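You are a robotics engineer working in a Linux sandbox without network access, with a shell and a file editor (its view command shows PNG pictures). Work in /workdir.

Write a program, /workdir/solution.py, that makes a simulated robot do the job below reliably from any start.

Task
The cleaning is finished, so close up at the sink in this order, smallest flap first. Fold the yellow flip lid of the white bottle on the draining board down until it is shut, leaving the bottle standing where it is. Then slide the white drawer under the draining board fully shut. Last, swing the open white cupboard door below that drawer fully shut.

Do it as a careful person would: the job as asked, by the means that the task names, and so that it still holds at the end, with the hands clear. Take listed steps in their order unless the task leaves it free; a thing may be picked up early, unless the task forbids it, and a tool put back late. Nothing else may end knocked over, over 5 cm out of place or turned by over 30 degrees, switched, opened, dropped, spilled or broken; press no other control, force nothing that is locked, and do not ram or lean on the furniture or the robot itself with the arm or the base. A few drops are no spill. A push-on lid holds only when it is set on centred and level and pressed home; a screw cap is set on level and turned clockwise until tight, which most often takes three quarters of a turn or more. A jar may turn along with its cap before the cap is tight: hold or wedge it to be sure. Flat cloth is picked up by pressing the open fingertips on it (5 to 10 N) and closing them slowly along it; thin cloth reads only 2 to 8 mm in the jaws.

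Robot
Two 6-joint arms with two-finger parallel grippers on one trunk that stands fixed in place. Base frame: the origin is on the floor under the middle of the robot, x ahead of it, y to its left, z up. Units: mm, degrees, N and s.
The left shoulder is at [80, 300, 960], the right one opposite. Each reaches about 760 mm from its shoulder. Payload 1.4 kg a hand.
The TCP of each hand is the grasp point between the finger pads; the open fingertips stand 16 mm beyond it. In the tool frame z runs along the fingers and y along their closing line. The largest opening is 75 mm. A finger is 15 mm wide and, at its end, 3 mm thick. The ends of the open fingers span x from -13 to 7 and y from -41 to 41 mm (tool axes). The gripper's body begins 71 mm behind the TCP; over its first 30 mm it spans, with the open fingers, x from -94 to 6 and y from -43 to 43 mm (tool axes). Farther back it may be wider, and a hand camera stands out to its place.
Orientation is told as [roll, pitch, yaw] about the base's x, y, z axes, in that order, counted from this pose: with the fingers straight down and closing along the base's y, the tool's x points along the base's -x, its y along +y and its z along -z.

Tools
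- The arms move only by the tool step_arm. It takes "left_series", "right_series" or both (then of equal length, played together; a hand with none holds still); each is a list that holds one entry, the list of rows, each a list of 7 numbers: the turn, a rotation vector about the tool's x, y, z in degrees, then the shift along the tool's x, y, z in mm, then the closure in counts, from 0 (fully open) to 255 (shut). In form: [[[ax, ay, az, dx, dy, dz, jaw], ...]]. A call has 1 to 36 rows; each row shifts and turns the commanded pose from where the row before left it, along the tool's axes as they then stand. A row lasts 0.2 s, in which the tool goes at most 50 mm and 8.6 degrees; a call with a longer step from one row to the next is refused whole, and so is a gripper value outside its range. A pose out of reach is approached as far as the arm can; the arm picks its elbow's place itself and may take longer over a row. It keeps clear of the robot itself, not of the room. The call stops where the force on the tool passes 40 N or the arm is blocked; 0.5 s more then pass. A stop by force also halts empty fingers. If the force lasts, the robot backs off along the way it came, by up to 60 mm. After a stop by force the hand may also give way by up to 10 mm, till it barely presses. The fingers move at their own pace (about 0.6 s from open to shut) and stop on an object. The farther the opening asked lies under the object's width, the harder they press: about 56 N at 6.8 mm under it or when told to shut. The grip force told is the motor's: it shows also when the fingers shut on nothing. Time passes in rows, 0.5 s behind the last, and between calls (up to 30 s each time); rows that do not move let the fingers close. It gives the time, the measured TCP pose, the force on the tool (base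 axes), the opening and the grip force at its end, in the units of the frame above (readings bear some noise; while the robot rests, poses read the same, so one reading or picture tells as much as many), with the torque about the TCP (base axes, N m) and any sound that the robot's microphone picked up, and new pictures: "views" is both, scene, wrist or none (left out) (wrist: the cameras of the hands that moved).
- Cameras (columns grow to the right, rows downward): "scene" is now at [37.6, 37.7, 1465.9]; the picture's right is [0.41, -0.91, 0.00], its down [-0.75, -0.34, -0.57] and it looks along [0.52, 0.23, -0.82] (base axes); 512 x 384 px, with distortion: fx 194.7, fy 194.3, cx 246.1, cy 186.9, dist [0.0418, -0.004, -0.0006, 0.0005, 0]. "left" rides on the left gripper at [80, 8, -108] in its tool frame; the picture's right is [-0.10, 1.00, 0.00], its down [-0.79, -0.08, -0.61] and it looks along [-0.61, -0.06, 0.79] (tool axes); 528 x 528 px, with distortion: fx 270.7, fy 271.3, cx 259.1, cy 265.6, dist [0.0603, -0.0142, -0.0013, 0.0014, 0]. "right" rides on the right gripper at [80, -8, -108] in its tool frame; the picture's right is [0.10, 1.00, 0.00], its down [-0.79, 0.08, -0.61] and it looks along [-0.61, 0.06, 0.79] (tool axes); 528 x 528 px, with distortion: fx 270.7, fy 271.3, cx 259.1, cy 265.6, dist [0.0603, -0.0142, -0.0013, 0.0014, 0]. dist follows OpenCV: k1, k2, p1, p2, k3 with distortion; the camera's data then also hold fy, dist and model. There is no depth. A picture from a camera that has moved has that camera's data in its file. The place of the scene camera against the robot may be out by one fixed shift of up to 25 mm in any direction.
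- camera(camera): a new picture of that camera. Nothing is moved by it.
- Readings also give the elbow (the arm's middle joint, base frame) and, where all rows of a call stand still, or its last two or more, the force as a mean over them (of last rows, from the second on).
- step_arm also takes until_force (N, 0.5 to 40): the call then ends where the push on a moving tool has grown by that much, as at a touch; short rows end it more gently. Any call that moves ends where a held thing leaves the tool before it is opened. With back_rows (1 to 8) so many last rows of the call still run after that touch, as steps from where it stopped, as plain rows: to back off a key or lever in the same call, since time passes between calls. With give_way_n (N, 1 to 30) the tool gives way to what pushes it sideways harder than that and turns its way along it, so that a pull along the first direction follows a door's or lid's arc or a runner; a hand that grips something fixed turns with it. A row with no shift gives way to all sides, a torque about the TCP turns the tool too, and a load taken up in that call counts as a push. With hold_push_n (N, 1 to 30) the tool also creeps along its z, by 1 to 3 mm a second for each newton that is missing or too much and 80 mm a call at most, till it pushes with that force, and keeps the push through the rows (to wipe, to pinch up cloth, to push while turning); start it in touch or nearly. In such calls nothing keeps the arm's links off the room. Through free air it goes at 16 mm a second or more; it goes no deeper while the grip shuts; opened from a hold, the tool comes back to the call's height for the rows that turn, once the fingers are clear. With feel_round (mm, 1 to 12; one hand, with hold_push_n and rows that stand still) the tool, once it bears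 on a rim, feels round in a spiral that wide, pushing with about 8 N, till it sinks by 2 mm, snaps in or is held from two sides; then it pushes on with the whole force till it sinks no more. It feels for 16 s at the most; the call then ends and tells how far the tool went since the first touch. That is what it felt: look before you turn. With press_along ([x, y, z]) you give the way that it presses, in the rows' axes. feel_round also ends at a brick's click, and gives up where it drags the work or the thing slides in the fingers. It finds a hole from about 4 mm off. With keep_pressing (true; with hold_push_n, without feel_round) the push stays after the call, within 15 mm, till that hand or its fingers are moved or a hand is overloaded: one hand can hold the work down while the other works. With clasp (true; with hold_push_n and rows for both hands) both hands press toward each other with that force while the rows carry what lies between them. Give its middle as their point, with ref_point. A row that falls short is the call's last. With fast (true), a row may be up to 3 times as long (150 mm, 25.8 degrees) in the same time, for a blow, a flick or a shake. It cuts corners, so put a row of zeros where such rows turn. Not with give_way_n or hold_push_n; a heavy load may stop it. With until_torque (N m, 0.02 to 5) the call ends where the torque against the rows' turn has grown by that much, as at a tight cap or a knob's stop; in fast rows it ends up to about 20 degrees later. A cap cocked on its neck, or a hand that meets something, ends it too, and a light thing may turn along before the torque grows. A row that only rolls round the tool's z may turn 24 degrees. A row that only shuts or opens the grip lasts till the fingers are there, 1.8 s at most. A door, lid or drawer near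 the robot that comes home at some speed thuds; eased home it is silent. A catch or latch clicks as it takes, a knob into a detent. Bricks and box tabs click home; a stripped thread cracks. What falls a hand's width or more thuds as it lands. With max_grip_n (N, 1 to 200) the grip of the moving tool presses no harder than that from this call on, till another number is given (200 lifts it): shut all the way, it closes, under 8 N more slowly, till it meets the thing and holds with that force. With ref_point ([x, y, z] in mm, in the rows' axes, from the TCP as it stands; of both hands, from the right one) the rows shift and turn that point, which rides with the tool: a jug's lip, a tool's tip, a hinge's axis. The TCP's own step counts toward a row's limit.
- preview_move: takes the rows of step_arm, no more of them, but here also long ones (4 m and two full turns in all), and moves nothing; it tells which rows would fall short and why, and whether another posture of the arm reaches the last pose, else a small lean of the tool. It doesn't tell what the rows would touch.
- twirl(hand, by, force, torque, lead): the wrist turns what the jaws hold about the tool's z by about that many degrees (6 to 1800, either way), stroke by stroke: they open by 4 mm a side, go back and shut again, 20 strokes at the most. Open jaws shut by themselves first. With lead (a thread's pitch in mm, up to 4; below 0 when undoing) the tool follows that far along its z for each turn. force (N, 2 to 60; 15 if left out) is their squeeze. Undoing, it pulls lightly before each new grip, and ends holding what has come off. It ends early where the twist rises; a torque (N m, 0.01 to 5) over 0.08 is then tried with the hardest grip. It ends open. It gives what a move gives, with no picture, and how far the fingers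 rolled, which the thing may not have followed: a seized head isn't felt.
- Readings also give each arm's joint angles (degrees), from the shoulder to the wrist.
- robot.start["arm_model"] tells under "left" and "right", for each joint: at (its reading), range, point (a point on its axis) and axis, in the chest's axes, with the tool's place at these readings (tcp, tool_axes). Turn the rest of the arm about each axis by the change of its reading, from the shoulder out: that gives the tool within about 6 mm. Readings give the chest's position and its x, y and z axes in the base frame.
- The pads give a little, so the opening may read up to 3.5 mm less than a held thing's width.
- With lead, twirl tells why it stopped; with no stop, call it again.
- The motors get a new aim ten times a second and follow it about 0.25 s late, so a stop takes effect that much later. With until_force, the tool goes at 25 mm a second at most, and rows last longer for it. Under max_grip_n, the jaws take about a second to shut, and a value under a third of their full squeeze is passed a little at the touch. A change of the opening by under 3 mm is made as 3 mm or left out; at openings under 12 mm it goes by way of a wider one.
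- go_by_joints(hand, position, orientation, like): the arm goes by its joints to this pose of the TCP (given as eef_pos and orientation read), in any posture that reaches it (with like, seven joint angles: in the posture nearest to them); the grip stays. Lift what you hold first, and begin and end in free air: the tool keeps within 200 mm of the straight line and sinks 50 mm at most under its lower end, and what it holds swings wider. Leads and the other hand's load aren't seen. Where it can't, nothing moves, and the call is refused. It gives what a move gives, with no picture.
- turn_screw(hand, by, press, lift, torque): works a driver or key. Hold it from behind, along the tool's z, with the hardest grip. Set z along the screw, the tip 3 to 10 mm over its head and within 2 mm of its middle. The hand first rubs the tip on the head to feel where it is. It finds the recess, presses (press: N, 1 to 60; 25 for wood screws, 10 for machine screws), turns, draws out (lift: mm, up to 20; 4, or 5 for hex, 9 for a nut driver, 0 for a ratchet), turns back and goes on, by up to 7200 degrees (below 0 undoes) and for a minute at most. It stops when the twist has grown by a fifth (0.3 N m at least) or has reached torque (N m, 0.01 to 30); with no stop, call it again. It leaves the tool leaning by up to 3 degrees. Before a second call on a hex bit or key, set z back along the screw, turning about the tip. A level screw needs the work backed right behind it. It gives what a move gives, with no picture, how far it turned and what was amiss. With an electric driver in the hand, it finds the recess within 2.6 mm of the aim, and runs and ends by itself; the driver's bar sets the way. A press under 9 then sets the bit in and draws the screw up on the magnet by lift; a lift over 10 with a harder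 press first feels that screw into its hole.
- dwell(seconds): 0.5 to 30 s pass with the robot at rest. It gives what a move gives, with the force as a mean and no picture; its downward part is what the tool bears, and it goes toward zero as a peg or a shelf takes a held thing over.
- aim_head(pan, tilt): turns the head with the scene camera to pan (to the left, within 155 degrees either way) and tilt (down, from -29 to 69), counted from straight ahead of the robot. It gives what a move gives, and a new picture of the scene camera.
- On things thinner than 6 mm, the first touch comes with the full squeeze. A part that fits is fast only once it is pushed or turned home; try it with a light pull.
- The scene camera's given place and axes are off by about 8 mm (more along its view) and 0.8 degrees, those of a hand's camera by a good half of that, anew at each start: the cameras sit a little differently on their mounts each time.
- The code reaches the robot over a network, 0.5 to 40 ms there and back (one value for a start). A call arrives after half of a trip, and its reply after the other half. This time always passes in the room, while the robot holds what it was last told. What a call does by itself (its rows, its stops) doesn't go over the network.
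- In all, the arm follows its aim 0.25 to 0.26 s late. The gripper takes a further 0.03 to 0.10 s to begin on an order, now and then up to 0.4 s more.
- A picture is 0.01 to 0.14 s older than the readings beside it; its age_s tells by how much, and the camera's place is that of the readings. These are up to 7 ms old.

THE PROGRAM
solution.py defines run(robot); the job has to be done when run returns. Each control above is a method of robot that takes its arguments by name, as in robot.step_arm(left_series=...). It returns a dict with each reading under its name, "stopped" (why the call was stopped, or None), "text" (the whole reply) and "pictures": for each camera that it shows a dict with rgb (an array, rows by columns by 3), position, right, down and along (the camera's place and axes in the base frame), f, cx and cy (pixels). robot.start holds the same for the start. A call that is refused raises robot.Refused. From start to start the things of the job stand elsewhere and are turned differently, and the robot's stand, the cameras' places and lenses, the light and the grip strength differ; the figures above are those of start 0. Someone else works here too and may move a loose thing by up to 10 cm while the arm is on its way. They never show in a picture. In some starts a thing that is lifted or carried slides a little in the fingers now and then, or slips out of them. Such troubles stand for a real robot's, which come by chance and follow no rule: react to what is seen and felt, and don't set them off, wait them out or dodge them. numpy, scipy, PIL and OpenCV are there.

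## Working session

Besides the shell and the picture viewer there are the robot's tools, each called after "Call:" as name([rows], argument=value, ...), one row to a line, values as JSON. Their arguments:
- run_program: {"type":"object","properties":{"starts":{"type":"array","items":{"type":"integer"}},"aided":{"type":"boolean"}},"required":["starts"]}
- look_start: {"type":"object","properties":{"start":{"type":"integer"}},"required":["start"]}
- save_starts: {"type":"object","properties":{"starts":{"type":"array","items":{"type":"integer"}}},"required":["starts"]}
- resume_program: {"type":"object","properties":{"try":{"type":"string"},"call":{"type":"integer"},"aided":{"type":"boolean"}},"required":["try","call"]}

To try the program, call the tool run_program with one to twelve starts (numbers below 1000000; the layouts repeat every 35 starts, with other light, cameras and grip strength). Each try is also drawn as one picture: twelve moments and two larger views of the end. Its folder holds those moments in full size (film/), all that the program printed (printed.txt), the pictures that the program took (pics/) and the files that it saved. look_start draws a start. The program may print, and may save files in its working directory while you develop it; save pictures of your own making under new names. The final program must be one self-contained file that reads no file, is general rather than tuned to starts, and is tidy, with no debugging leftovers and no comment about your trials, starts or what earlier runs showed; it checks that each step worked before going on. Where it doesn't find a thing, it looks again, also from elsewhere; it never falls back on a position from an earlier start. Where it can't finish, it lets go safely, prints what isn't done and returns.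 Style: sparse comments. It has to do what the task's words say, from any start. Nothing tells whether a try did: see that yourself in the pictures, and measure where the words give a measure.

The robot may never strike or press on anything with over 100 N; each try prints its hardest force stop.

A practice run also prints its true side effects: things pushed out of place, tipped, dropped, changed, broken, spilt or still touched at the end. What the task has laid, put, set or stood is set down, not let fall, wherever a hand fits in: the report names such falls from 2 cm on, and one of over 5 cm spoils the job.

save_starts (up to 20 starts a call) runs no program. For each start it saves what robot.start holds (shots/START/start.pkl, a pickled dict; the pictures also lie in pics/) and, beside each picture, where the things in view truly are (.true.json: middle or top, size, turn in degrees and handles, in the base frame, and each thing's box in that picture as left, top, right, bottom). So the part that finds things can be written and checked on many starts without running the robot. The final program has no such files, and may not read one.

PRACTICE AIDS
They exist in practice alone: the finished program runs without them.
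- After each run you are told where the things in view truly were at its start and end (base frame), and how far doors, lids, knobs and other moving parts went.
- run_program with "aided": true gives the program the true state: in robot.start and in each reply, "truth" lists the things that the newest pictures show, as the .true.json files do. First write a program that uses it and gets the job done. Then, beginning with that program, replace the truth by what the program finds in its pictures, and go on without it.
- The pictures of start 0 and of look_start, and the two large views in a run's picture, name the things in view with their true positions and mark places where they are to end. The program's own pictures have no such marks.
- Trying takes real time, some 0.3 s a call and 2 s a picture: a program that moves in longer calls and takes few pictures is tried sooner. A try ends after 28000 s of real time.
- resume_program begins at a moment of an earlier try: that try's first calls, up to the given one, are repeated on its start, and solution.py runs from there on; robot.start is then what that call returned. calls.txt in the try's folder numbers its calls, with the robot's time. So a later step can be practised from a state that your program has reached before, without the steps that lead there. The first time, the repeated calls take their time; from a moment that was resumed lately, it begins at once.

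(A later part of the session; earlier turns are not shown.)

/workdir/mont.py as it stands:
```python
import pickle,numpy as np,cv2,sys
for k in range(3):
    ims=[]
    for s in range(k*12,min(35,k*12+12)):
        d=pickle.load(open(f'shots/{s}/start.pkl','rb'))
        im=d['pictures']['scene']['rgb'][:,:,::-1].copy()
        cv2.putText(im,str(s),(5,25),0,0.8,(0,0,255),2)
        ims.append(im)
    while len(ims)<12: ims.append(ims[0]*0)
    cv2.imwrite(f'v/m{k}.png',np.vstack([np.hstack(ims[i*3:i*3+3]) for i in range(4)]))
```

View /workdir/v/a.png

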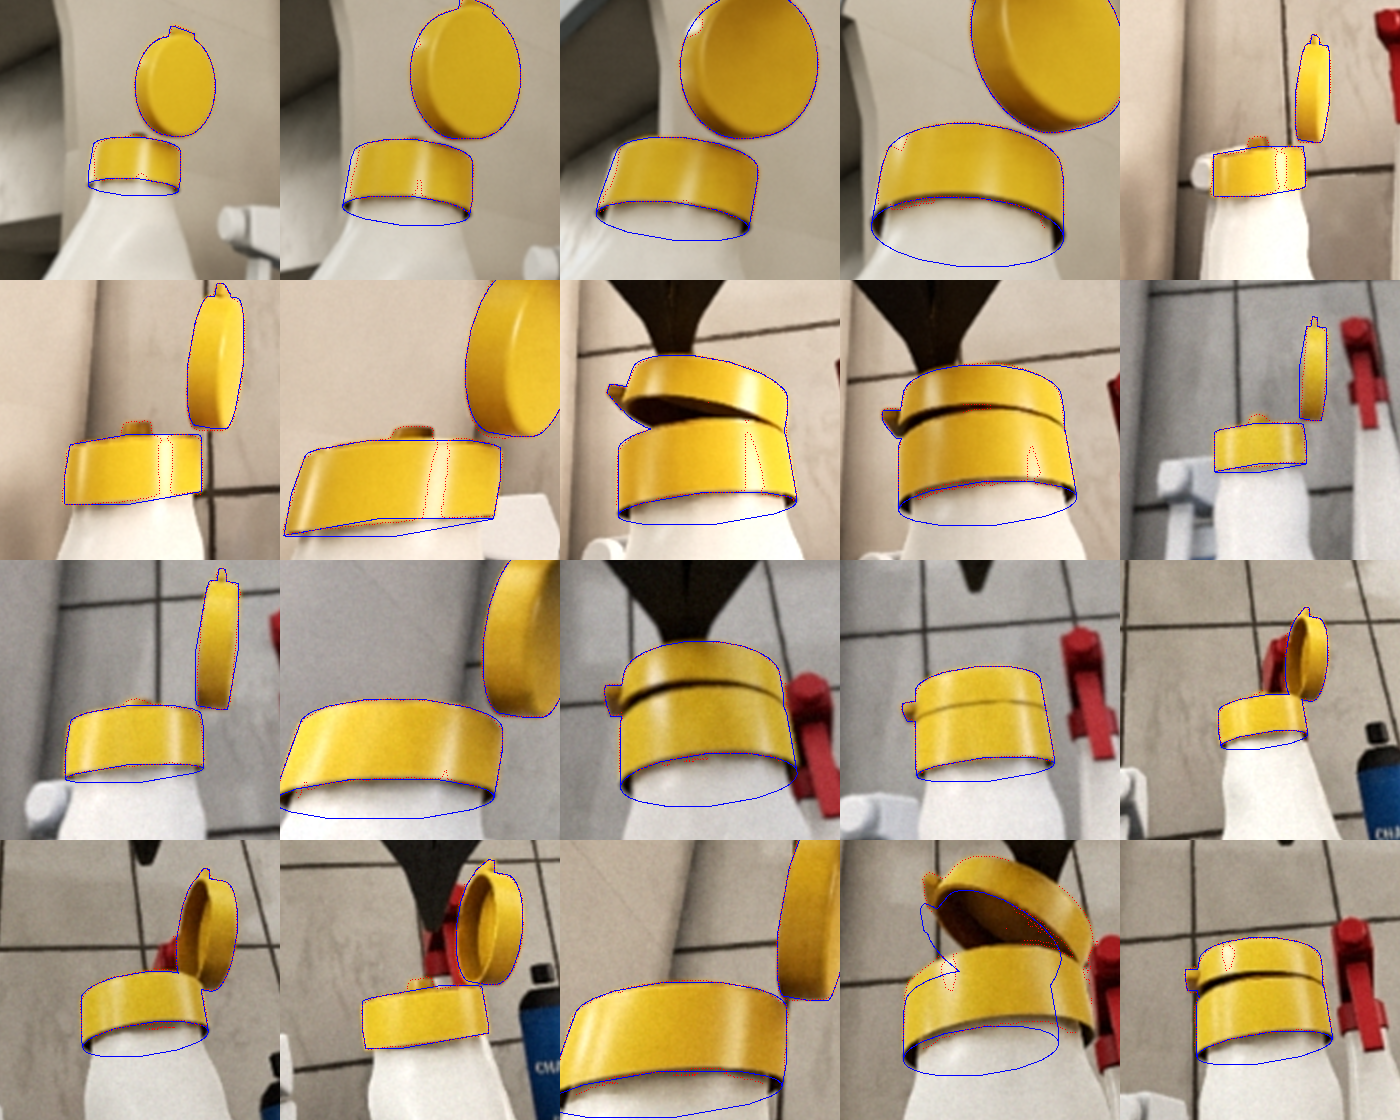

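```bash
cd /workdir/dev; ls -la; cat build.sh; cat p_base.py; cat p_arm.py
```

```text
total 112
drwxr-xr-x 3 agent agent  4096 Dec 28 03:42 .
drwxr-xr-x 8 agent agent  4096 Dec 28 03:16 ..
drwxr-xr-x 2 agent agent  4096 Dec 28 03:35 __pycache__
-rw-r--r-- 1 agent agent    95 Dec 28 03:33 build.sh
-rw-r--r-- 1 agent agent  1881 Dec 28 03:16 kin.py
-rw-r--r-- 1 agent agent  2626 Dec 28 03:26 lib.py
-rw-r--r-- 1 agent agent   713 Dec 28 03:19 mont.py
-rw-r--r-- 1 agent agent  7929 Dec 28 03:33 p_arm.py
-rw-r--r-- 1 agent agent  2247 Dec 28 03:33 p_base.py
-rw-r--r-- 1 agent agent  1520 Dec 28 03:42 p_job.py
-rw-r--r-- 1 agent agent  4420 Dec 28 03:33 p_unit.py
-rw-r--r-- 1 agent agent  6522 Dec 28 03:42 p_vis.py
-rw-r--r-- 1 agent agent   708 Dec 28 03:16 reach.py
-rw-r--r-- 1 agent agent  1512 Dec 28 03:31 rect.py
-rwxr-xr-x 1 agent agent    50 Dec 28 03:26 show.sh
-rw-r--r-- 1 agent agent 22638 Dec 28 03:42 sol.py
-rw-r--r-- 1 agent agent  2569 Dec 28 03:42 tcap.py
-rw-r--r-- 1 agent agent   859 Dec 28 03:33 tplan.py
-rw-r--r-- 1 agent agent   551 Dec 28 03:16 truth.py
-rw-r--r-- 1 agent agent  2320 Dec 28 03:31 vis.py
cd /workdir/dev; cat p_base.py p_arm.py p_unit.py $(ls p_vis.py p_job.py 2>/dev/null) > sol.py
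"""Shuts the bottle's flip lid, then the drawer, then the cupboard door of the sink unit.

Lengths are in mm, angles in degrees. The unit's frame has its origin on the floor under the
door's hinge, with x into the unit, y to the left along its front and z up.
"""
import itertools

import cv2
import numpy as np
from scipy.optimize import least_squares
from scipy.spatial.transform import Rotation

X, Y, Z = np.eye(3)
FINGERS_DOWN = np.diag([-1.0, 1.0, -1.0])
SHUT = 255
TIP = np.array([-3.0, 0.0, 16.0])
STIFFNESS = np.array([80.0, 80.0, 80.0, 10.0, 10.0, 10.0])  # of the joints, N m/rad
HAND_BALLS = np.array(
    [[-3, 0, 9, 8], [-7, 0, -10, 14], [-16, 0, -35, 24], [-30, 0, -60, 34],
     *[[x, y, -86, 19] for x in (-82, -44, -6) for y in (-32, 32)],
     [-44, 0, -125, 36], [-44, 0, -165, 40], [40, 0, -140, 16], [88, 0, -120, 32]], float)

BOARD_Z = 859.0
PANEL_WIDTH = 400.0
DRAWER_Z = (680.0, 824.0)
DOOR_Z = (105.0, 675.0)
CAP_TOP = BOARD_Z + 205.0


class Failed(Exception):
    pass


def turn(axis, degrees):
    """Rotation matrices about a unit axis, one for each angle."""
    k = np.cross(np.eye(3), axis)
    t = np.radians(degrees)[..., None, None]
    return np.eye(3) + np.sin(t) * k + (1 - np.cos(t)) * (k @ k)


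def rotvec(R):
    flat = Rotation.from_matrix(R.reshape(-1, 3, 3)).as_rotvec(degrees=True)
    return flat.reshape(R.shape[:-1])


def from_rotvec(degrees):
    return Rotation.from_rotvec(degrees, degrees=True).as_matrix()


def apply(R, v):
    return (R @ np.asarray(v, float)[..., None])[..., 0]


def bearing(v):
    return np.degrees(np.arctan2(v[..., 1], v[..., 0]))


def wrap(degrees):
    return (degrees + 180) % 360 - 180


def pointing(heading, dip, roll=0.0):
    """Tool axes with the fingers along a heading, dipped below the level."""
    return turn(Z, heading) @ turn(Y, np.subtract(dip, 90)) @ FINGERS_DOWN @ turn(Z, roll)


def box(low, high, R=np.eye(3), origin=np.zeros(3)):
    low, high = np.array(low, float), np.array(high, float)
    return origin + R @ (low + high) / 2, R, (high - low) / 2


ROBOT_BODY = [box([-150, -415, 865], [152, 415, 895]), box([-90, -90, 0], [90, 90, 870]),
              box([-60, -50, 890], [50, 50, 1400]), box([-110, -110, 1370], [110, 110, 1550])]


class Arm:
    """Kinematics and motion of one arm."""

    def __init__(self, robot, hand):
        model = robot.start["arm_model"][hand]
        chest = np.array(robot.start["chest position"])
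        self.robot, self.hand = robot, hand
        self.moving = [i for i, (low, high) in enumerate(model["range"]) if high > low]
        self.at, span, points, axes = (
            np.array(model[key])[self.moving] for key in ("at", "range", "point", "axis"))
        self.low = span[:, 0] + [10, 10, 22, 5, 15, 8]
        self.high = span[:, 1] - [10, 15, 8, 5, 15, 8]
        self.points = points + chest
        self.axes = axes / np.linalg.norm(axes, axis=1, keepdims=True)
        self.tcp = np.array(model["tcp"]) + chest
        self.tool = Rotation.from_matrix(np.array(model["tool_axes"]).T).as_matrix()
        self.read(robot.start)
        self.aim = self.p, self.R

    def read(self, reply):
        self.reply = reply
        self.p = np.array(reply[f"{self.hand}_eef_pos"])
        rpy = reply[f"{self.hand}_orientation"]
        self.R = Rotation.from_euler("xyz", rpy, degrees=True).as_matrix() @ FINGERS_DOWN
        self.q = np.array(reply[f"{self.hand}_joint angles"])[self.moving]
        self.force = np.array(reply[f"{self.hand}_contact_force"])
        self.tip = self.p + self.R @ TIP

    def fk(self, q):
        """TCP, tool axes, and a point and the axis of each joint."""
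        R = np.broadcast_to(np.eye(3), q.shape[:-1] + (3, 3))
        shift, points, axes = 0.0, [], []
        for i in range(6):
            points.append(R @ self.points[i] + shift)
            axes.append(R @ self.axes[i])
            R = R @ turn(self.axes[i], q[..., i] - self.at[i])
            shift = points[-1] - R @ self.points[i]
        return R @ self.tcp + shift, R @ self.tool, np.stack(points, -2), np.stack(axes, -2)

    def ik(self, p, R):
        """Joint angles for the poses, and whether each is reached."""
        shape = np.broadcast_shapes(p.shape[:-1], R.shape[:-2])
        q = np.tile([0.0, 30, 100, 0, 90, 0], shape + (1,))
        wrist = p + apply(R, [-44, 0, -166])
        q[..., 0] = bearing(wrist - self.points[0]) * self.axes[0, 2]
        for _ in range(30):
            tcp, tool, points, axes = self.fk(q)
            miss = np.concatenate([p - tcp, 200 * np.radians(rotvec(R @ tool.mT))], -1)
            reached = np.linalg.norm(miss, axis=-1) < 0.5
            if reached.all():
                break
            Jt = np.concatenate([np.cross(axes, tcp[..., None, :] - points), 200 * axes], -1)
            step = np.degrees(np.linalg.solve(Jt @ Jt.mT + 50 * np.eye(6), Jt @ miss[..., None]))
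            step = step[..., 0] / np.maximum(1, np.abs(step).max(-2) / 25)
            q = np.clip(q + step, self.low, self.high)
        return q, reached

    def give(self, q, force):
        """Joint offsets that make the fingertips bear on something with that force."""
        tcp, tool, points, axes = self.fk(q)
        levers = np.cross(axes, (tcp + apply(tool, TIP))[..., None, :] - points) / 1000
        return np.degrees(apply(levers, force) / STIFFNESS)

    def balls(self, q):
        """Centres and radii of balls that cover the arm, fingertips first."""
        tcp, tool, points, _ = self.fk(q)
        hand = tcp[..., None, :] + HAND_BALLS[:, :3] @ tool.mT
        links = [(1, 0.6, 42), (1, 0.8, 45), (2, 0, 55), (2, 0.25, 60), (2, 0.5, 50),
                 (2, 0.75, 45), (3, 0, 45), (4, 0, 45)]
        arm = np.stack([points[..., i, :] * (1 - t) + points[..., i + 1, :] * t
                        for i, t, _ in links], -2)
        return np.concatenate([hand, arm], -2), np.r_[HAND_BALLS[:, 3], [r for *_, r in links]]

    def clearance(self, q, boxes, skip=0):
        centres, radii = self.balls(q)
        centres, radii = centres[..., skip:, :], radii[skip:]
        gap = np.full(q.shape[:-1], np.inf)
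        for middle, R, half in boxes:
            out = np.abs((centres - middle) @ R) - half
            away = np.linalg.norm(np.maximum(out, 0), axis=-1) + np.minimum(out.max(-1), 0)
            gap = np.minimum(gap, (away - radii).min(-1))
        return gap

    def route(self, goal, boxes):
        """A short joint path to the goal with room to spare, or None."""
        boxes = boxes + ROBOT_BODY
        ends = self.clearance(np.array([self.q, goal]), boxes)
        t = np.linspace(0, 1, 25)[:, None]
        rng = np.random.default_rng(0)
        best, best_cost = None, np.inf
        middle = np.array([self.q + (goal - self.q) * k for k in (1 / 3, 2 / 3)])
        for spread in (25, 25, 15, 10, 6):
            vias = middle + rng.normal(0, spread, (150, 2, 6)) * rng.uniform(0, 2, (150, 1, 1))
            vias[0] = middle
            vias = np.clip(vias, self.low, self.high)
            paths = ((1 - t) ** 3 * self.q + 3 * t * (1 - t) ** 2 * vias[:, :1]
                     + 3 * t ** 2 * (1 - t) * vias[:, 1:] + t ** 3 * goal)
            hops = np.linalg.norm(np.diff(self.fk(paths)[0], axis=1), axis=-1)
            gone = np.pad(hops.cumsum(1), ((0, 0), (1, 0)))
            wanted = np.minimum(ends[0] - 3 + gone / 5, ends[1] - 3 + (gone[:, -1:] - gone) / 5)
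            gaps = self.clearance(paths, boxes)
            tight = np.maximum(np.minimum(wanted, 50) - gaps, 0).max(1)
            cost = np.linalg.norm(np.diff(paths, axis=1), axis=-1).sum(1) + 15 * tight
            i = cost.argmin()
            if cost[i] < best_cost:
                best_cost, middle = cost[i], vias[i]
                best = paths[i] if gaps[i].min() > min(ends.min() - 6, 20) else None
            if i == 0 and tight[0] == 0:
                break
        return best

    def rows(self, poses, step, swing):
        """Rows of even pace that lead the commanded pose through the poses."""
        p = np.array([self.aim[0]] + [pose[0] for pose in poses])
        R = np.array([self.aim[1]] + [pose[1] for pose in poses])
        turns = rotvec(R[:-1].mT @ R[1:])
        pace = np.maximum(np.linalg.norm(np.diff(p, axis=0), axis=1) / step,
                          np.linalg.norm(turns, axis=1) / swing) + 1e-6
        marks = np.r_[0, pace.cumsum()]
        rows, (p0, R0) = [], self.aim
        for mark in np.linspace(0, marks[-1], int(marks[-1]) + 2)[1:]:
            i = min(np.searchsorted(marks, mark), len(pace)) - 1
            t = (mark - marks[i]) / pace[i]
            p1, R1 = p[i] + t * (p[i + 1] - p[i]), R[i] @ from_rotvec(t * turns[i])
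            rows.append([*rotvec(R0.T @ R1).tolist(), *((p1 - p0) @ R0).tolist(), SHUT])
            p0, R0 = p1, R1
        return rows

    def passable(self, poses):
        rows = self.rows(poses, 60, 10)
        return not any("would fall short" in key for key in
                       self.robot.preview_move(**{f"{self.hand}_series": [rows]}))

    def move(self, poses, step=35.0, swing=7.0, rest=0, **options):
        """Runs through the poses; False where the arm was stopped or fell short."""
        rows = self.rows(poses, step, swing) + [[0] * 6 + [SHUT]] * rest
        self.heard = ""
        for first in range(0, len(rows), 36):
            series = {f"{self.hand}_series": [rows[first:first + 36]]}
            self.read(self.robot.step_arm(**series, **options))
            self.heard += str(self.reply.get("heard", ""))
            if self.reply["stopped"] or any("short" in key for key in self.reply):
                self.aim = self.p, self.R
                return False
        self.aim = poses[-1]
        return True

    def poses(self, path):
        return list(zip(*self.fk(np.asarray(path))[:2]))

    def travel(self, goal, boxes):
        path = self.route(goal, boxes)
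        if path is None or not self.passable(self.poses(path[1:])):
            return False
        return self.move(self.poses(path[1:]))

    def stowed(self):
        """Folded and swung outward, out of the head's view."""
        return np.array([-60.0, -25, 120, 60, 90, 0])
```

```bash
cd /workdir/dev; cat p_unit.py; cat p_vis.py; cat p_job.py
```

```text
class Unit:
    """The sink unit: its place, and how far its drawer and door stand open."""

    def __init__(self, origin, yaw, drawer=0.0, door=0.0):
        self.origin, self.yaw, self.R = np.array(origin, float), yaw, turn(Z, yaw)
        self.drawer, self.door = drawer, door

    def to_base(self, local):
        return np.asarray(local, float) @ self.R.T + self.origin

    def to_local(self, point):
        return (point - self.origin) @ self.R

    def boxes(self, drawer=None, door=None):
        drawer = self.drawer if drawer is None else drawer
        door = self.door if door is None else door
        fixed, hinged = (self.R, self.origin), (self.R @ turn(Z, -door), self.origin)
        return [box([0, -2000, 0], [600, 0, BOARD_Z], *fixed),
                box([-6, -2000, DRAWER_Z[1]], [600, 0, BOARD_Z + 5], *fixed),
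                box([-5, 0, 0], [600, 1500, 905], *fixed),
                box([200, 0, 0], [600, 1500, 2000], *fixed),
                box([-35, -2000, 620], [0, -740, 790], *fixed),
                box([-drawer, -PANEL_WIDTH, DRAWER_Z[0]], [50, 0, DRAWER_Z[1]], *fixed),
                box([-drawer - 35, -255, 744], [0, -141, 760], *fixed),
                box([0, -PANEL_WIDTH, DOOR_Z[0]], [18, 0, DOOR_Z[1]], *hinged),
                box([-35, -361, 518], [0, -345, 632], *hinged)]

    def bottles(self, cap):
        """Room for the bottle, and for whatever stands behind it on the board."""
        x, y, _ = self.to_local(cap)
        return [box([-42, -42, -210], [42, 42, 48], self.R, cap),
                box([x + 90, -1300, 0], [600, 0, 1160], self.R, self.origin)]


class Panel:
    """The drawer or the door, as something to push shut."""

    def __init__(self, unit, name):
        self.unit, self.name = unit, name
        if name == "drawer":
            self.spots = list(itertools.product((-65, -90, -305, -335), (735, 760, 780)))
        else:
            self.spots = list(itertools.product((-170, -210, -250, -290), (560, 600, 630)))

    def opening(self):
        return getattr(self.unit, self.name)

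    def place(self, spots, opening):
        """Points on the face, the way they move as it shuts, and the heading of that way."""
        local = np.insert(np.asarray(spots, float), 0, 0, axis=-1)
        if self.name == "drawer":
            return self.unit.to_base(local - opening * X), self.unit.R @ X, self.unit.yaw
        swing = turn(Z, -opening)
        return self.unit.to_base(local @ swing.T), self.unit.R @ swing @ X, self.unit.yaw - opening

    def pose(self, choice, opening, standoff):
        """Tool poses for choices of (y, z, heading, dip, roll)."""
        point, way, heading = self.place(choice[..., :2], opening)
        R = pointing((heading + self.unit.yaw) / 2 + choice[..., 2], choice[..., 3], choice[..., 4])
        return point - standoff * way - apply(R, TIP), R

    def plans(self, arms, extra):
        """Ways to push, best first: stiff at the wrist, with room around the hand."""
        full, found = self.opening(), []
        stages = [(0, -20), (full, STANDOFF), (0, 0), (full / 2, 0), (full, 0)]
        for arm in arms:
            choices = np.array([(*spot, *tool) for spot, tool in itertools.product(
                self.spots, itertools.product(range(-45, 46, 15), range(0, 51, 10), (-80, -40, 0, 40, 80)))], float)
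            gap, cost = np.full(len(choices), np.inf), np.zeros(len(choices))
            for opening, standoff in stages:
                q, good = arm.ik(*self.pose(choices, opening, standoff))
                gap = np.minimum(gap, arm.clearance(q, ROBOT_BODY) - 10)
                if standoff >= 0:
                    boxes = self.unit.boxes(**{self.name: opening}) + extra
                    gap = np.minimum(gap, arm.clearance(q, boxes, skip=4))
                    good &= arm.clearance(q, boxes, skip=2) > 3
                give = arm.give(q, 10 * self.place(choices[:, :2], opening)[1])
                cost = np.maximum(cost, np.linalg.norm(give[:, 3:], axis=1))
                good &= gap > 10
                choices, gap, cost = choices[good], gap[good], cost[good]
                if not len(choices):
                    break
            cost += 0.4 * np.maximum(45 - gap, 0) + np.abs(choices[:, 4]) / 80
            found += [(c, g, arm, choice) for c, g, choice in zip(cost, gap, choices)]
        return sorted(found, key=lambda plan: plan[0])

STANDOFF = 55.0

class View:
    """A picture with its camera."""

    def __init__(self, picture):
        self.rgb = np.ascontiguousarray(picture["rgb"], np.uint8)
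        self.gray = cv2.cvtColor(self.rgb, cv2.COLOR_RGB2GRAY)
        self.position = np.array(picture["position"], float)
        axes = np.array([picture["right"], picture["down"], picture["along"]], float)
        self.R = Rotation.from_matrix(axes.T).as_matrix()
        self.focus = np.array([picture["f"], picture.get("fy", picture["f"])])
        self.centre = np.array([picture["cx"], picture["cy"]])
        self.dist = np.array(picture.get("dist", np.zeros(5)), float)

    def project(self, points):
        x, y, z = np.moveaxis((points - self.position) @ self.R, -1, 0)
        x, y = x / np.maximum(z, 1), y / np.maximum(z, 1)
        k1, k2, p1, p2, k3 = self.dist
        r2 = np.minimum(x * x + y * y, 3)
        gain = 1 + r2 * (k1 + r2 * (k2 + r2 * k3))
        bent = [x * gain + 2 * p1 * x * y + p2 * (r2 + 2 * x * x),
                y * gain + 2 * p2 * x * y + p1 * (r2 + 2 * y * y)]
        return np.stack(bent, -1) * self.focus + self.centre

    def rays(self, pixels):
        flat = ((np.reshape(pixels, (-1, 2)) - self.centre) / self.focus)[:, None]
        flat = cv2.undistortPoints(flat, np.eye(3), self.dist)[:, 0]
        rays = np.c_[flat, np.ones(len(flat))] @ self.R.T
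        return rays / np.linalg.norm(rays, axis=1, keepdims=True)

    def line_planes(self):
        """Normals of the planes through the camera and the picture's straight edges, weighted."""
        big = cv2.resize(self.gray, None, fx=2, fy=2, interpolation=cv2.INTER_CUBIC)
        ends = cv2.createLineSegmentDetector(cv2.LSD_REFINE_STD, 0.7).detect(big)[0]
        if ends is None:
            return np.zeros((0, 3)), np.zeros(0)
        ends = ends.reshape(-1, 2, 2) / 2 - 0.25
        length = np.linalg.norm(ends[:, 0] - ends[:, 1], axis=1)
        robot = cv2.morphologyEx(np.uint8(self.gray < 60), cv2.MORPH_OPEN, np.ones((11, 11)))
        keep = (length > 10) & (sample(cv2.dilate(robot, np.ones((9, 9))), ends.mean(1)) == 0)
        if not keep.any():
            return np.zeros((0, 3)), np.zeros(0)
        normals = np.cross(self.rays(ends[keep, 0]), self.rays(ends[keep, 1]))
        weights = np.minimum(length[keep], 60) ** 1.5
        return normals / np.linalg.norm(normals, axis=1, keepdims=True), weights

    def room_axes(self, guesses):
        """The room's three directions as the picture's straight edges show them."""
        normals, weights = self.line_planes()
        if len(normals) < 12:
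            return None
        votes = np.exp(-(np.abs(normals @ guesses).min(-1) / 0.02) ** 2) @ weights
        axes = guesses[votes.argmax()]
        for tolerance in np.radians(np.repeat([1.5, 1.0, 0.7, 0.5], 3)):
            along = axes.T[np.abs(normals @ axes).argmin(1)]
            miss = (normals * along).sum(1)
            J = np.cross(along, normals)
            Jw = J.T * weights / (1 + (miss / tolerance) ** 2) ** 2
            axes = from_rotvec(np.degrees(np.linalg.solve(Jw @ J + np.eye(3), -Jw @ miss))) @ axes
        return axes

    def yellow(self):
        """How yellow each pixel is, with the colour cast taken out; over 0.5 on yellow things."""
        image = cv2.GaussianBlur(self.rgb.astype(np.float32), (0, 0), 0.6)
        plain = image[(self.gray > np.median(self.gray)) & (image.max(-1) < 250)]
        cast = np.median(plain / plain.mean(1, keepdims=True), 0) if len(plain) else np.ones(3)
        r, g, b = np.moveaxis(image / cast.astype(np.float32), -1, 0)
        chroma = np.minimum(r, 1.4 * g) - b
        golden = (chroma > 0.4 * r) & (chroma > 30) & (g > 0.52 * r)
        peak = cv2.dilate(chroma * golden, np.ones((5, 5)))
        level = np.where(peak > 0, chroma / np.maximum(peak, 1), 0)
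        return np.where(cv2.erode(np.uint8(golden), np.ones((3, 3))), 1, level).astype(np.float32)

    def yellow_outlines(self):
        """The outlines of yellow patches, without the stretches that border on black."""
        big = cv2.resize(self.yellow(), None, fx=3, fy=3, interpolation=cv2.INTER_LINEAR) > 0.5
        light = cv2.erode(cv2.dilate(self.rgb.max(-1), np.ones((3, 3))), np.ones((9, 9)))
        found = []
        for contour in cv2.findContours(np.uint8(big), cv2.RETR_EXTERNAL, cv2.CHAIN_APPROX_NONE)[0]:
            pixels = (contour[:, 0] - 1) / 3
            pixels = pixels[sample(light, pixels) > 55]
            if len(pixels) > 60:
                found.append(pixels)
        return found


def sample(image, pixels):
    """The image's values at the nearest pixels; zero outside it."""
    x, y = np.moveaxis(np.rint(np.clip(pixels, -1, 9999)).astype(int), -1, 0)
    inside = (x >= 0) & (y >= 0) & (x < image.shape[1]) & (y < image.shape[0])
    values = image[y * inside, x * inside]
    return values * inside.reshape(inside.shape + (1,) * (image.ndim - 2))


CAP_RADIUS, CAP_HEIGHT, LID_RADIUS, LID_HEIGHT, HINGE = 20.0, 15.0, 20.0, 9.0, np.array([-20.0, 0, 2])
RING = turn(Z, np.arange(0, 360, 10.0)) @ X


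class Cap:
    """The bottle's cap: the middle of its top, the way its lid folds, and the lid's angle."""

    def __init__(self, top, heading, angle):
        self.top, self.heading, self.angle = np.array(top, float), heading, angle

    def tcp(self, R, across, above, back=0.0):
        way = turn(Z, self.heading) @ X
        return self.top + across * way + above * Z - apply(R, PAD + back * Z)

    def outline_distance(self, view, pixels):
        """Signed distance in pixels from the yellow parts' outline, negative inside."""
        def distance(local):
            corners = view.project(self.top + local @ turn(Z, self.heading).T)
            return (reach - (corners @ RING[:, :2].T).max(0)).max(1)

        def swung(local):
            return (local - HINGE) @ turn(Y, -self.angle).T + HINGE

        reach = pixels @ RING[:, :2].T
        foot = CAP_RADIUS * RING - CAP_HEIGHT * Z
        collar = distance(np.r_[CAP_RADIUS * RING, foot])
        if view.position[2] < self.top[2] - CAP_HEIGHT:
            collar = np.maximum(collar, -distance(foot))
        lid = distance(swung(np.r_[LID_RADIUS * RING + LID_GAP * Z, LID_RADIUS * RING + LID_HEIGHT * Z]))
        tab = distance(swung(np.array(list(itertools.product((17, TAB[0]), (-TAB[1], TAB[1]), TAB[2:])), float)))
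        return np.minimum(np.minimum(collar, lid), tab)

LID_GAP=0.5
PAD = np.array([7.0, 0.0, 6.0])  # the spot under the fingers that bears on the lid
TAB=[23,4,1,3]

FOLD = np.array([[-60, 30], [-18, 30], [-6, 27], [3, 22], [6, 19]], float)
PRESS_SPOT = (6.0, 11.0)


def lid_plans(arms, unit, cap):
    found = []
    choices = np.array(list(itertools.product(range(-110, 111, 5), (10, 7, 4, 2, 0, -3, -6))), float)
    R = pointing(cap.heading + choices[:, 0], choices[:, 1])
    for arm in arms:
        good = np.ones(len(choices), bool)
        for spot in ((*FOLD[0], 0), (*FOLD[-1], 0), (*PRESS_SPOT, 0), (-20, 30, 150)):
            q, reached = arm.ik(cap.tcp(R, *spot), R)
            good &= reached & (arm.clearance(q, unit.boxes() + ROBOT_BODY) > 25)
        slant = np.abs(choices[:, 0])
        cost = (10 - choices[:, 1]) + np.abs(slant - 80) / 10 + np.maximum(slant - 90, 0) / 3 + np.abs(q[:, 4] - 90) / 20
        found += [(cost[i], arm, R[i], choices[i]) for i in np.flatnonzero(good)]
    return sorted(found, key=lambda plan: plan[0])


def settle(arm, p, R, tries=2, **options):
    ok = arm.move([(p, R)], step=15, **options)
    for _ in range(tries):
        miss = p - arm.p
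        if not ok or np.linalg.norm(miss) < 2.5:
            break
        ok = arm.move([(arm.aim[0] + miss, R)], rest=1, **options)
    return ok


def bear(arm, force):
    """Bears on what the fingertips touch with that force for a moment, and lets up again."""
    start = arm.aim
    q0, reached = arm.ik(*start)
    q0 = q0 if reached else arm.q
    ramp = arm.poses(q0 + np.linspace(0, 1, 9)[1:, None] * arm.give(arm.q, force))
    up = arm.rows(ramp, 20, 4)
    return ramp
```

```bash
cd /workdir; cat runs/009_start8/solution.py; cat dev/truth.py dev/lib.py dev/vis.py dev/mont.py; ls runs
```

```text
import sys
sys.path.insert(0,'/workdir/dev')
from sol import *
from lib import things,lid,furn,extra
import truth
np.set_printoptions(precision=1,suppress=True,linewidth=200)
def press(arm,force):
    start=arm.aim
    q0,ok=arm.ik(*start); q0=q0 if ok else arm.q
    ramp=arm.poses(q0+np.linspace(0,1,9)[1:,None]*arm.give(arm.q,force))
    rows=arm.rows(ramp,20,4); arm.aim=ramp[-1]
    rows+=[[0]*6+[255]]*3+arm.rows(ramp[-2::-1]+[start],30,6); arm.aim=start
    arm.read(arm.robot.step_arm(**{arm.hand+'_series':[rows]},views='wrist'))
    return arm.reply
def run(robot):
    T=things(robot.start); yaw,S,o=truth.frame(T)
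    unit=Unit(o,yaw,60,20)
    arms=[Arm(robot,h) for h in ('left','right')]
    for a in arms:
        q=a.ik(a.p+[-20,0,40],a.R)[0]; s=a.stowed(); f=s.copy(); f[0]=0
        print(a.move(a.poses([q,*np.linspace(q,f,6)[1:],*np.linspace(f,s,8)[1:]])))
    c=unit.to_base([0,-300,0]); r=robot.aim_head(pan=float(bearing(c)),tilt=52)
    T.update(things(r))
    cap=Cap(np.array(T['cream cleaner flip lid']['pivot'])+S@[0,20,-2],yaw+90,100)
    _,arm,R,ch=lid_plans(arms,unit,cap)[0]; print(arm.hand,ch,'cap',cap.top)
    print(arm.travel(arm.ik(cap.tcp(R,-20,30,150),R)[0],unit.boxes()+unit.bottles(cap.top)))
    robot.camera(camera=arm.hand)
    settle(arm,cap.tcp(R,-30,30,60),R); robot.camera(camera=arm.hand)
    arm.move([(cap.tcp(R,*FOLD[0],40),R)]); settle(arm,cap.tcp(R,*FOLD[0]),R); r=robot.camera(camera=arm.hand)
    print('start',arm.p-cap.tcp(R,*FOLD[0]),lid(r))
    arm.move([(cap.tcp(R,*f),R) for f in FOLD[1:]],step=6,views='wrist'); print('fold',arm.p-cap.tcp(R,*FOLD[-1]),lid(arm.reply))
    settle(arm,cap.tcp(R,*FOLD[-1]),R,views='wrist'); print('hover',arm.p-cap.tcp(R,*FOLD[-1]),lid(arm.reply))
    arm.move([(arm.aim[0]+(cap.tcp(R,*PRESS_SPOT)-arm.p)*[0,0,1]-[0,0,8],R)],step=5,views='wrist'); print('touch',arm.p-cap.tcp(R,*PRESS_SPOT),lid(arm.reply))
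    for F in (4,6,8,10,12,15,18,22):
        r=press(arm,-F*Z); print('F',F,arm.p-cap.tcp(R,*PRESS_SPOT),lid(r),extra(r),r['stopped'])
        if r.get('heard') or r['stopped']: break
    arm.move([(cap.tcp(R,6,30),R),(cap.tcp(R,0,30,50),R)],step=15,views='wrist')
    arm.move([(cap.tcp(R,0,30,150),R)])
    extra_boxes=unit.bottles(cap.top)
    for name in ('drawer','door'):
        P=Panel(unit,name)
        c,g,a,ch=P.plans(arms,extra_boxes)[0]
        if a is not arm: print('stow',arm.travel(arm.stowed(),unit.boxes()+extra_boxes))
        arm=a
        q,ok=arm.ik(*P.pose(ch,P.opening(),STANDOFF))
        ok=arm.travel(q,unit.boxes()+extra_boxes); print(name,arm.hand,ch,ok,[ (k,v) for k,v in arm.reply.items() if 'short' in k])
        if not ok: return
        robot.camera(camera=arm.hand)
        full=P.opening()
        for op,so in [(full,10),(full*.7,0),(full*.4,0),(full*.2,0),(full*.1,0),(0,0),(0,-8),(0,-16)]:
            ok=arm.move([P.pose(ch,op,so)],step=6,until_force=20,views='wrist')
            print('  ',round(op),so,ok,unit.to_local(arm.tip),arm.force@S,furn(arm.reply),extra(arm.reply),arm.reply['stopped'])
            if not ok: break
        arm.move([P.pose(ch,0,STANDOFF)],step=15,views='wrist')
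        setattr(unit,name,0)
    print('stow',arm.travel(arm.stowed(),unit.boxes()+extra_boxes))
    robot.camera(camera='scene')
import pickle,json,numpy as np
def load(s):
    d=pickle.load(open(f'/workdir/shots/{s}/start.pkl','rb'))
    T={}
    for c in ['scene','left','right']:
        for t in json.load(open(f'/workdir/shots/{s}/pics/000_{c}.true.json'))['things']:
            T.setdefault(t['name'],t)
    return d,T
def frame(T):
    a=T['sink drawer']['axis']; yaw=np.degrees(np.arctan2(-a[1],-a[0]))
    c,s=np.cos(np.radians(yaw)),np.sin(np.radians(yaw))
    R=np.array([[c,-s,0],[s,c,0],[0,0,1]]); o=np.array(T['sink left door']['pivot'])*[1,1,0]
    return yaw,R,o
import numpy as np, sys
sys.path.insert(0,'/workdir/dev')
from kin import *
np.set_printoptions(precision=1,suppress=True,linewidth=200)
class Arm:
    def __init__(s,robot,hand,start=None):
        s.robot=robot; s.hand=hand; s.kin=Kin(start or robot.start,hand) if 'arm_model' in (start or robot.start) else None
        s.read(robot.start); s.cp=s.p.copy(); s.cR=s.R.copy(); s.jaw=0
    def read(s,r):
        h=s.hand; s.r=r
        s.p=np.array(r[h+'_eef_pos']); s.R=from_rpy(r[h+'_orientation']); s.f=np.array(r[h+'_contact_force'])
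        s.q=np.array(r[h+'_joint angles'])[[0,1,3,4,5,6]]
    def rows(s,poses,step=40,turn=7):
        rows=[]; p,R=s.cp,s.cR
        for p1,R1 in poses:
            rv=rvec(R.T@R1); n=int(max(1,np.ceil(np.linalg.norm(p1-p)/step),np.ceil(np.linalg.norm(rv)/turn)))
            d=(p1-p)/n
            for i in range(n):
                rows.append([*(rv/n),*(R.T@d),s.jaw]); R=R@rot(rv/n,1)
            p,R=p1,R1
        return [[float(x) for x in r] for r in rows]
    def go(s,poses,step=40,turn=7,still=0,**kw):
        rows=s.rows(poses,step,turn)+[[0,0,0,0,0,0,s.jaw]]*still
        for i in range(0,len(rows),36):
            k=dict(kw)
            if i+36<len(rows): k.pop('views',None)
            r=s.robot.step_arm(**{s.hand+'_series':[rows[i:i+36]]},**k); s.read(r)
            if r['stopped']: print('STOP',r['stopped']); break
        s.cp,s.cR=np.array(poses[-1][0],float),poses[-1][1]
        if r['stopped'] and 'measured one' in r['text']: s.cp,s.cR=s.p.copy(),s.R.copy()
        print(f"t {r['t']:.1f} cmd",s.cp,'err',s.p-s.cp,'rot',rvec(s.R@s.cR.T),'f',s.f,'q',s.q)
        return r
    def joints(s,q1,**kw):
        q0=s.kin.ik(s.cp,s.cR,s.q); n=int(np.abs(q1-q0).max()/4)+1
        return s.go([s.kin.fk(q0+(q1-q0)*(i+1)/n)[:2] for i in range(n)],**kw)
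def things(r):
    t=r.get('truth')
    if isinstance(t,dict): t=t['things']
    return {x['name']:x for x in t or []}
STIFF=np.array([80,80,80,10,10,10.])
def loaded(kin,p,R,F,q,at=None):
    q=kin.ik(p,R,q); pp,RR,P,A=kin.fk(q)
    at=pp if at is None else at
    tau=np.cross(A,(at-P)/1000)@np.asarray(F,float)
    return kin.fk(q+np.degrees(tau/STIFF))[:2],tau
def extra(r):
    return {k:v for k,v in r.items() if not(k.startswith('stop') or k.startswith('left') or k.startswith('right') or k.startswith('chest') or k.startswith('head') or k in('text','t','truth','pictures','stopped'))}

def lid(r):
    T=things(r); return [(T[n]['centre'],T[n].get('now',T[n].get('tilt'))) for n in T if 'cream' in n]
def furn(r):
    T=things(r); return [T[n]['now'] for n in ['sink drawer','sink left door'] if n in T]
import cv2, numpy as np
from kin import *
class View:
    def __init__(s,pic):
        s.rgb=np.ascontiguousarray(pic['rgb'],np.uint8)
        s.pos=np.array(pic['position'],float)
        s.R=Rot.from_matrix(np.array([pic['right'],pic['down'],pic['along']],float).T).as_matrix()
        s.K=np.array([[pic['f'],0,pic['cx']],[0,pic.get('fy',pic['f']),pic['cy']],[0,0,1.]])
        s.dist=np.array(pic.get('dist',[0]*5),float)
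        s.gray=cv2.cvtColor(s.rgb,cv2.COLOR_RGB2GRAY)
    def project(s,P):
        c=(np.asarray(P,float)-s.pos)@s.R
        z=np.maximum(c[...,2],1e-3); x=c[...,0]/z; y=c[...,1]/z
        r2=np.minimum(x*x+y*y,4); k1,k2,p1,p2,k3=s.dist
        g=1+r2*(k1+r2*(k2+r2*k3))
        xd=x*g+2*p1*x*y+p2*(r2+2*x*x); yd=y*g+p1*(r2+2*y*y)+2*p2*x*y
        return np.stack([xd*s.K[0,0]+s.K[0,2],yd*s.K[1,1]+s.K[1,2]],-1)
    def rays(s,px):
        n=cv2.undistortPoints(np.asarray(px,float).reshape(-1,1,2),s.K,s.dist).reshape(-1,2)
        d=np.c_[n,np.ones(len(n))]@s.R.T
        return d/np.linalg.norm(d,axis=1,keepdims=True)
    def on_plane(s,px,n,off):
        d=s.rays(px); n=np.asarray(n,float)
        return s.pos+d*((off-s.pos@n)/(d@n))[:,None]
    def lines(s):
        big=cv2.resize(s.gray,None,fx=2,fy=2,interpolation=cv2.INTER_CUBIC)
        seg=cv2.createLineSegmentDetector(cv2.LSD_REFINE_STD,0.7).detect(big)[0].reshape(-1,4)/2-0.25
        L=np.hypot(*(seg[:,:2]-seg[:,2:]).T); seg,L=seg[L>10],L[L>10]
        n=np.cross(s.rays(seg[:,:2]),s.rays(seg[:,2:]))
        return n/np.linalg.norm(n,axis=1,keepdims=True),L,seg
def room_axes(n,L,yaw=None,tol=(3,2,1.2,0.8,0.6,0.5)):
    if yaw is None:
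        ys=np.arange(-45,45,1.)
        def sc(y):
            e=np.abs(n@rot([0,0,1],y)[:,:2]).min(1); return (L*np.exp(-(e/0.025)**2)*(np.abs(n[:,2])>0.06)).sum()
        yaw=ys[np.argmax([sc(y) for y in ys])]
    M=rot([0,0,1],yaw)
    for t in np.radians(tol):
        for _ in range(3):
            e=n@M; k=np.abs(e).argmin(1); r=e[np.arange(len(n)),k]
            w=np.minimum(L,60)**1.5/(1+(r/t)**2)**2
            J=np.cross(M.T[k],n)
            d=np.linalg.solve((J.T*w)@J+1e-3*np.eye(3),-(J.T*w)@r)
            M=rot(np.degrees(d),1)@M
    return M
def load_pic(path):
    import json
    p=json.load(open(path[:-4]+'.json')); p['rgb']=cv2.imread(path)[:,:,::-1]; return p
import cv2,sys,numpy as np
# usage: mont.py out cols scale files...
out,cols,sc=sys.argv[1],int(sys.argv[2]),float(sys.argv[3])
ims=[]
for f in sys.argv[4:]:
    im=cv2.imread(f)
    if f.endswith('left.png') or f.endswith('right.png'): im=im[::-1,::-1]
    im=cv2.resize(im,None,fx=sc,fy=sc,interpolation=cv2.INTER_CUBIC if sc>1 else cv2.INTER_AREA)
    cv2.putText(im,'/'.join(f.split('/')[-3::2])[-32:],(3,14),0,0.45,(0,0,255),1); ims.append(im)
H=max(i.shape[0] for i in ims);W=max(i.shape[1] for i in ims)
ims=[cv2.copyMakeBorder(i,0,H-i.shape[0],0,W-i.shape[1],0) for i in ims]
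while len(ims)%cols: ims.append(ims[0]*0)
cv2.imwrite(out,np.vstack([np.hstack(ims[i:i+cols]) for i in range(0,len(ims),cols)]))
002_start1
004_start26
005_start26
006_start26
007_start26
008_start26
009_start12
009_start24
009_start8
010_start8
```

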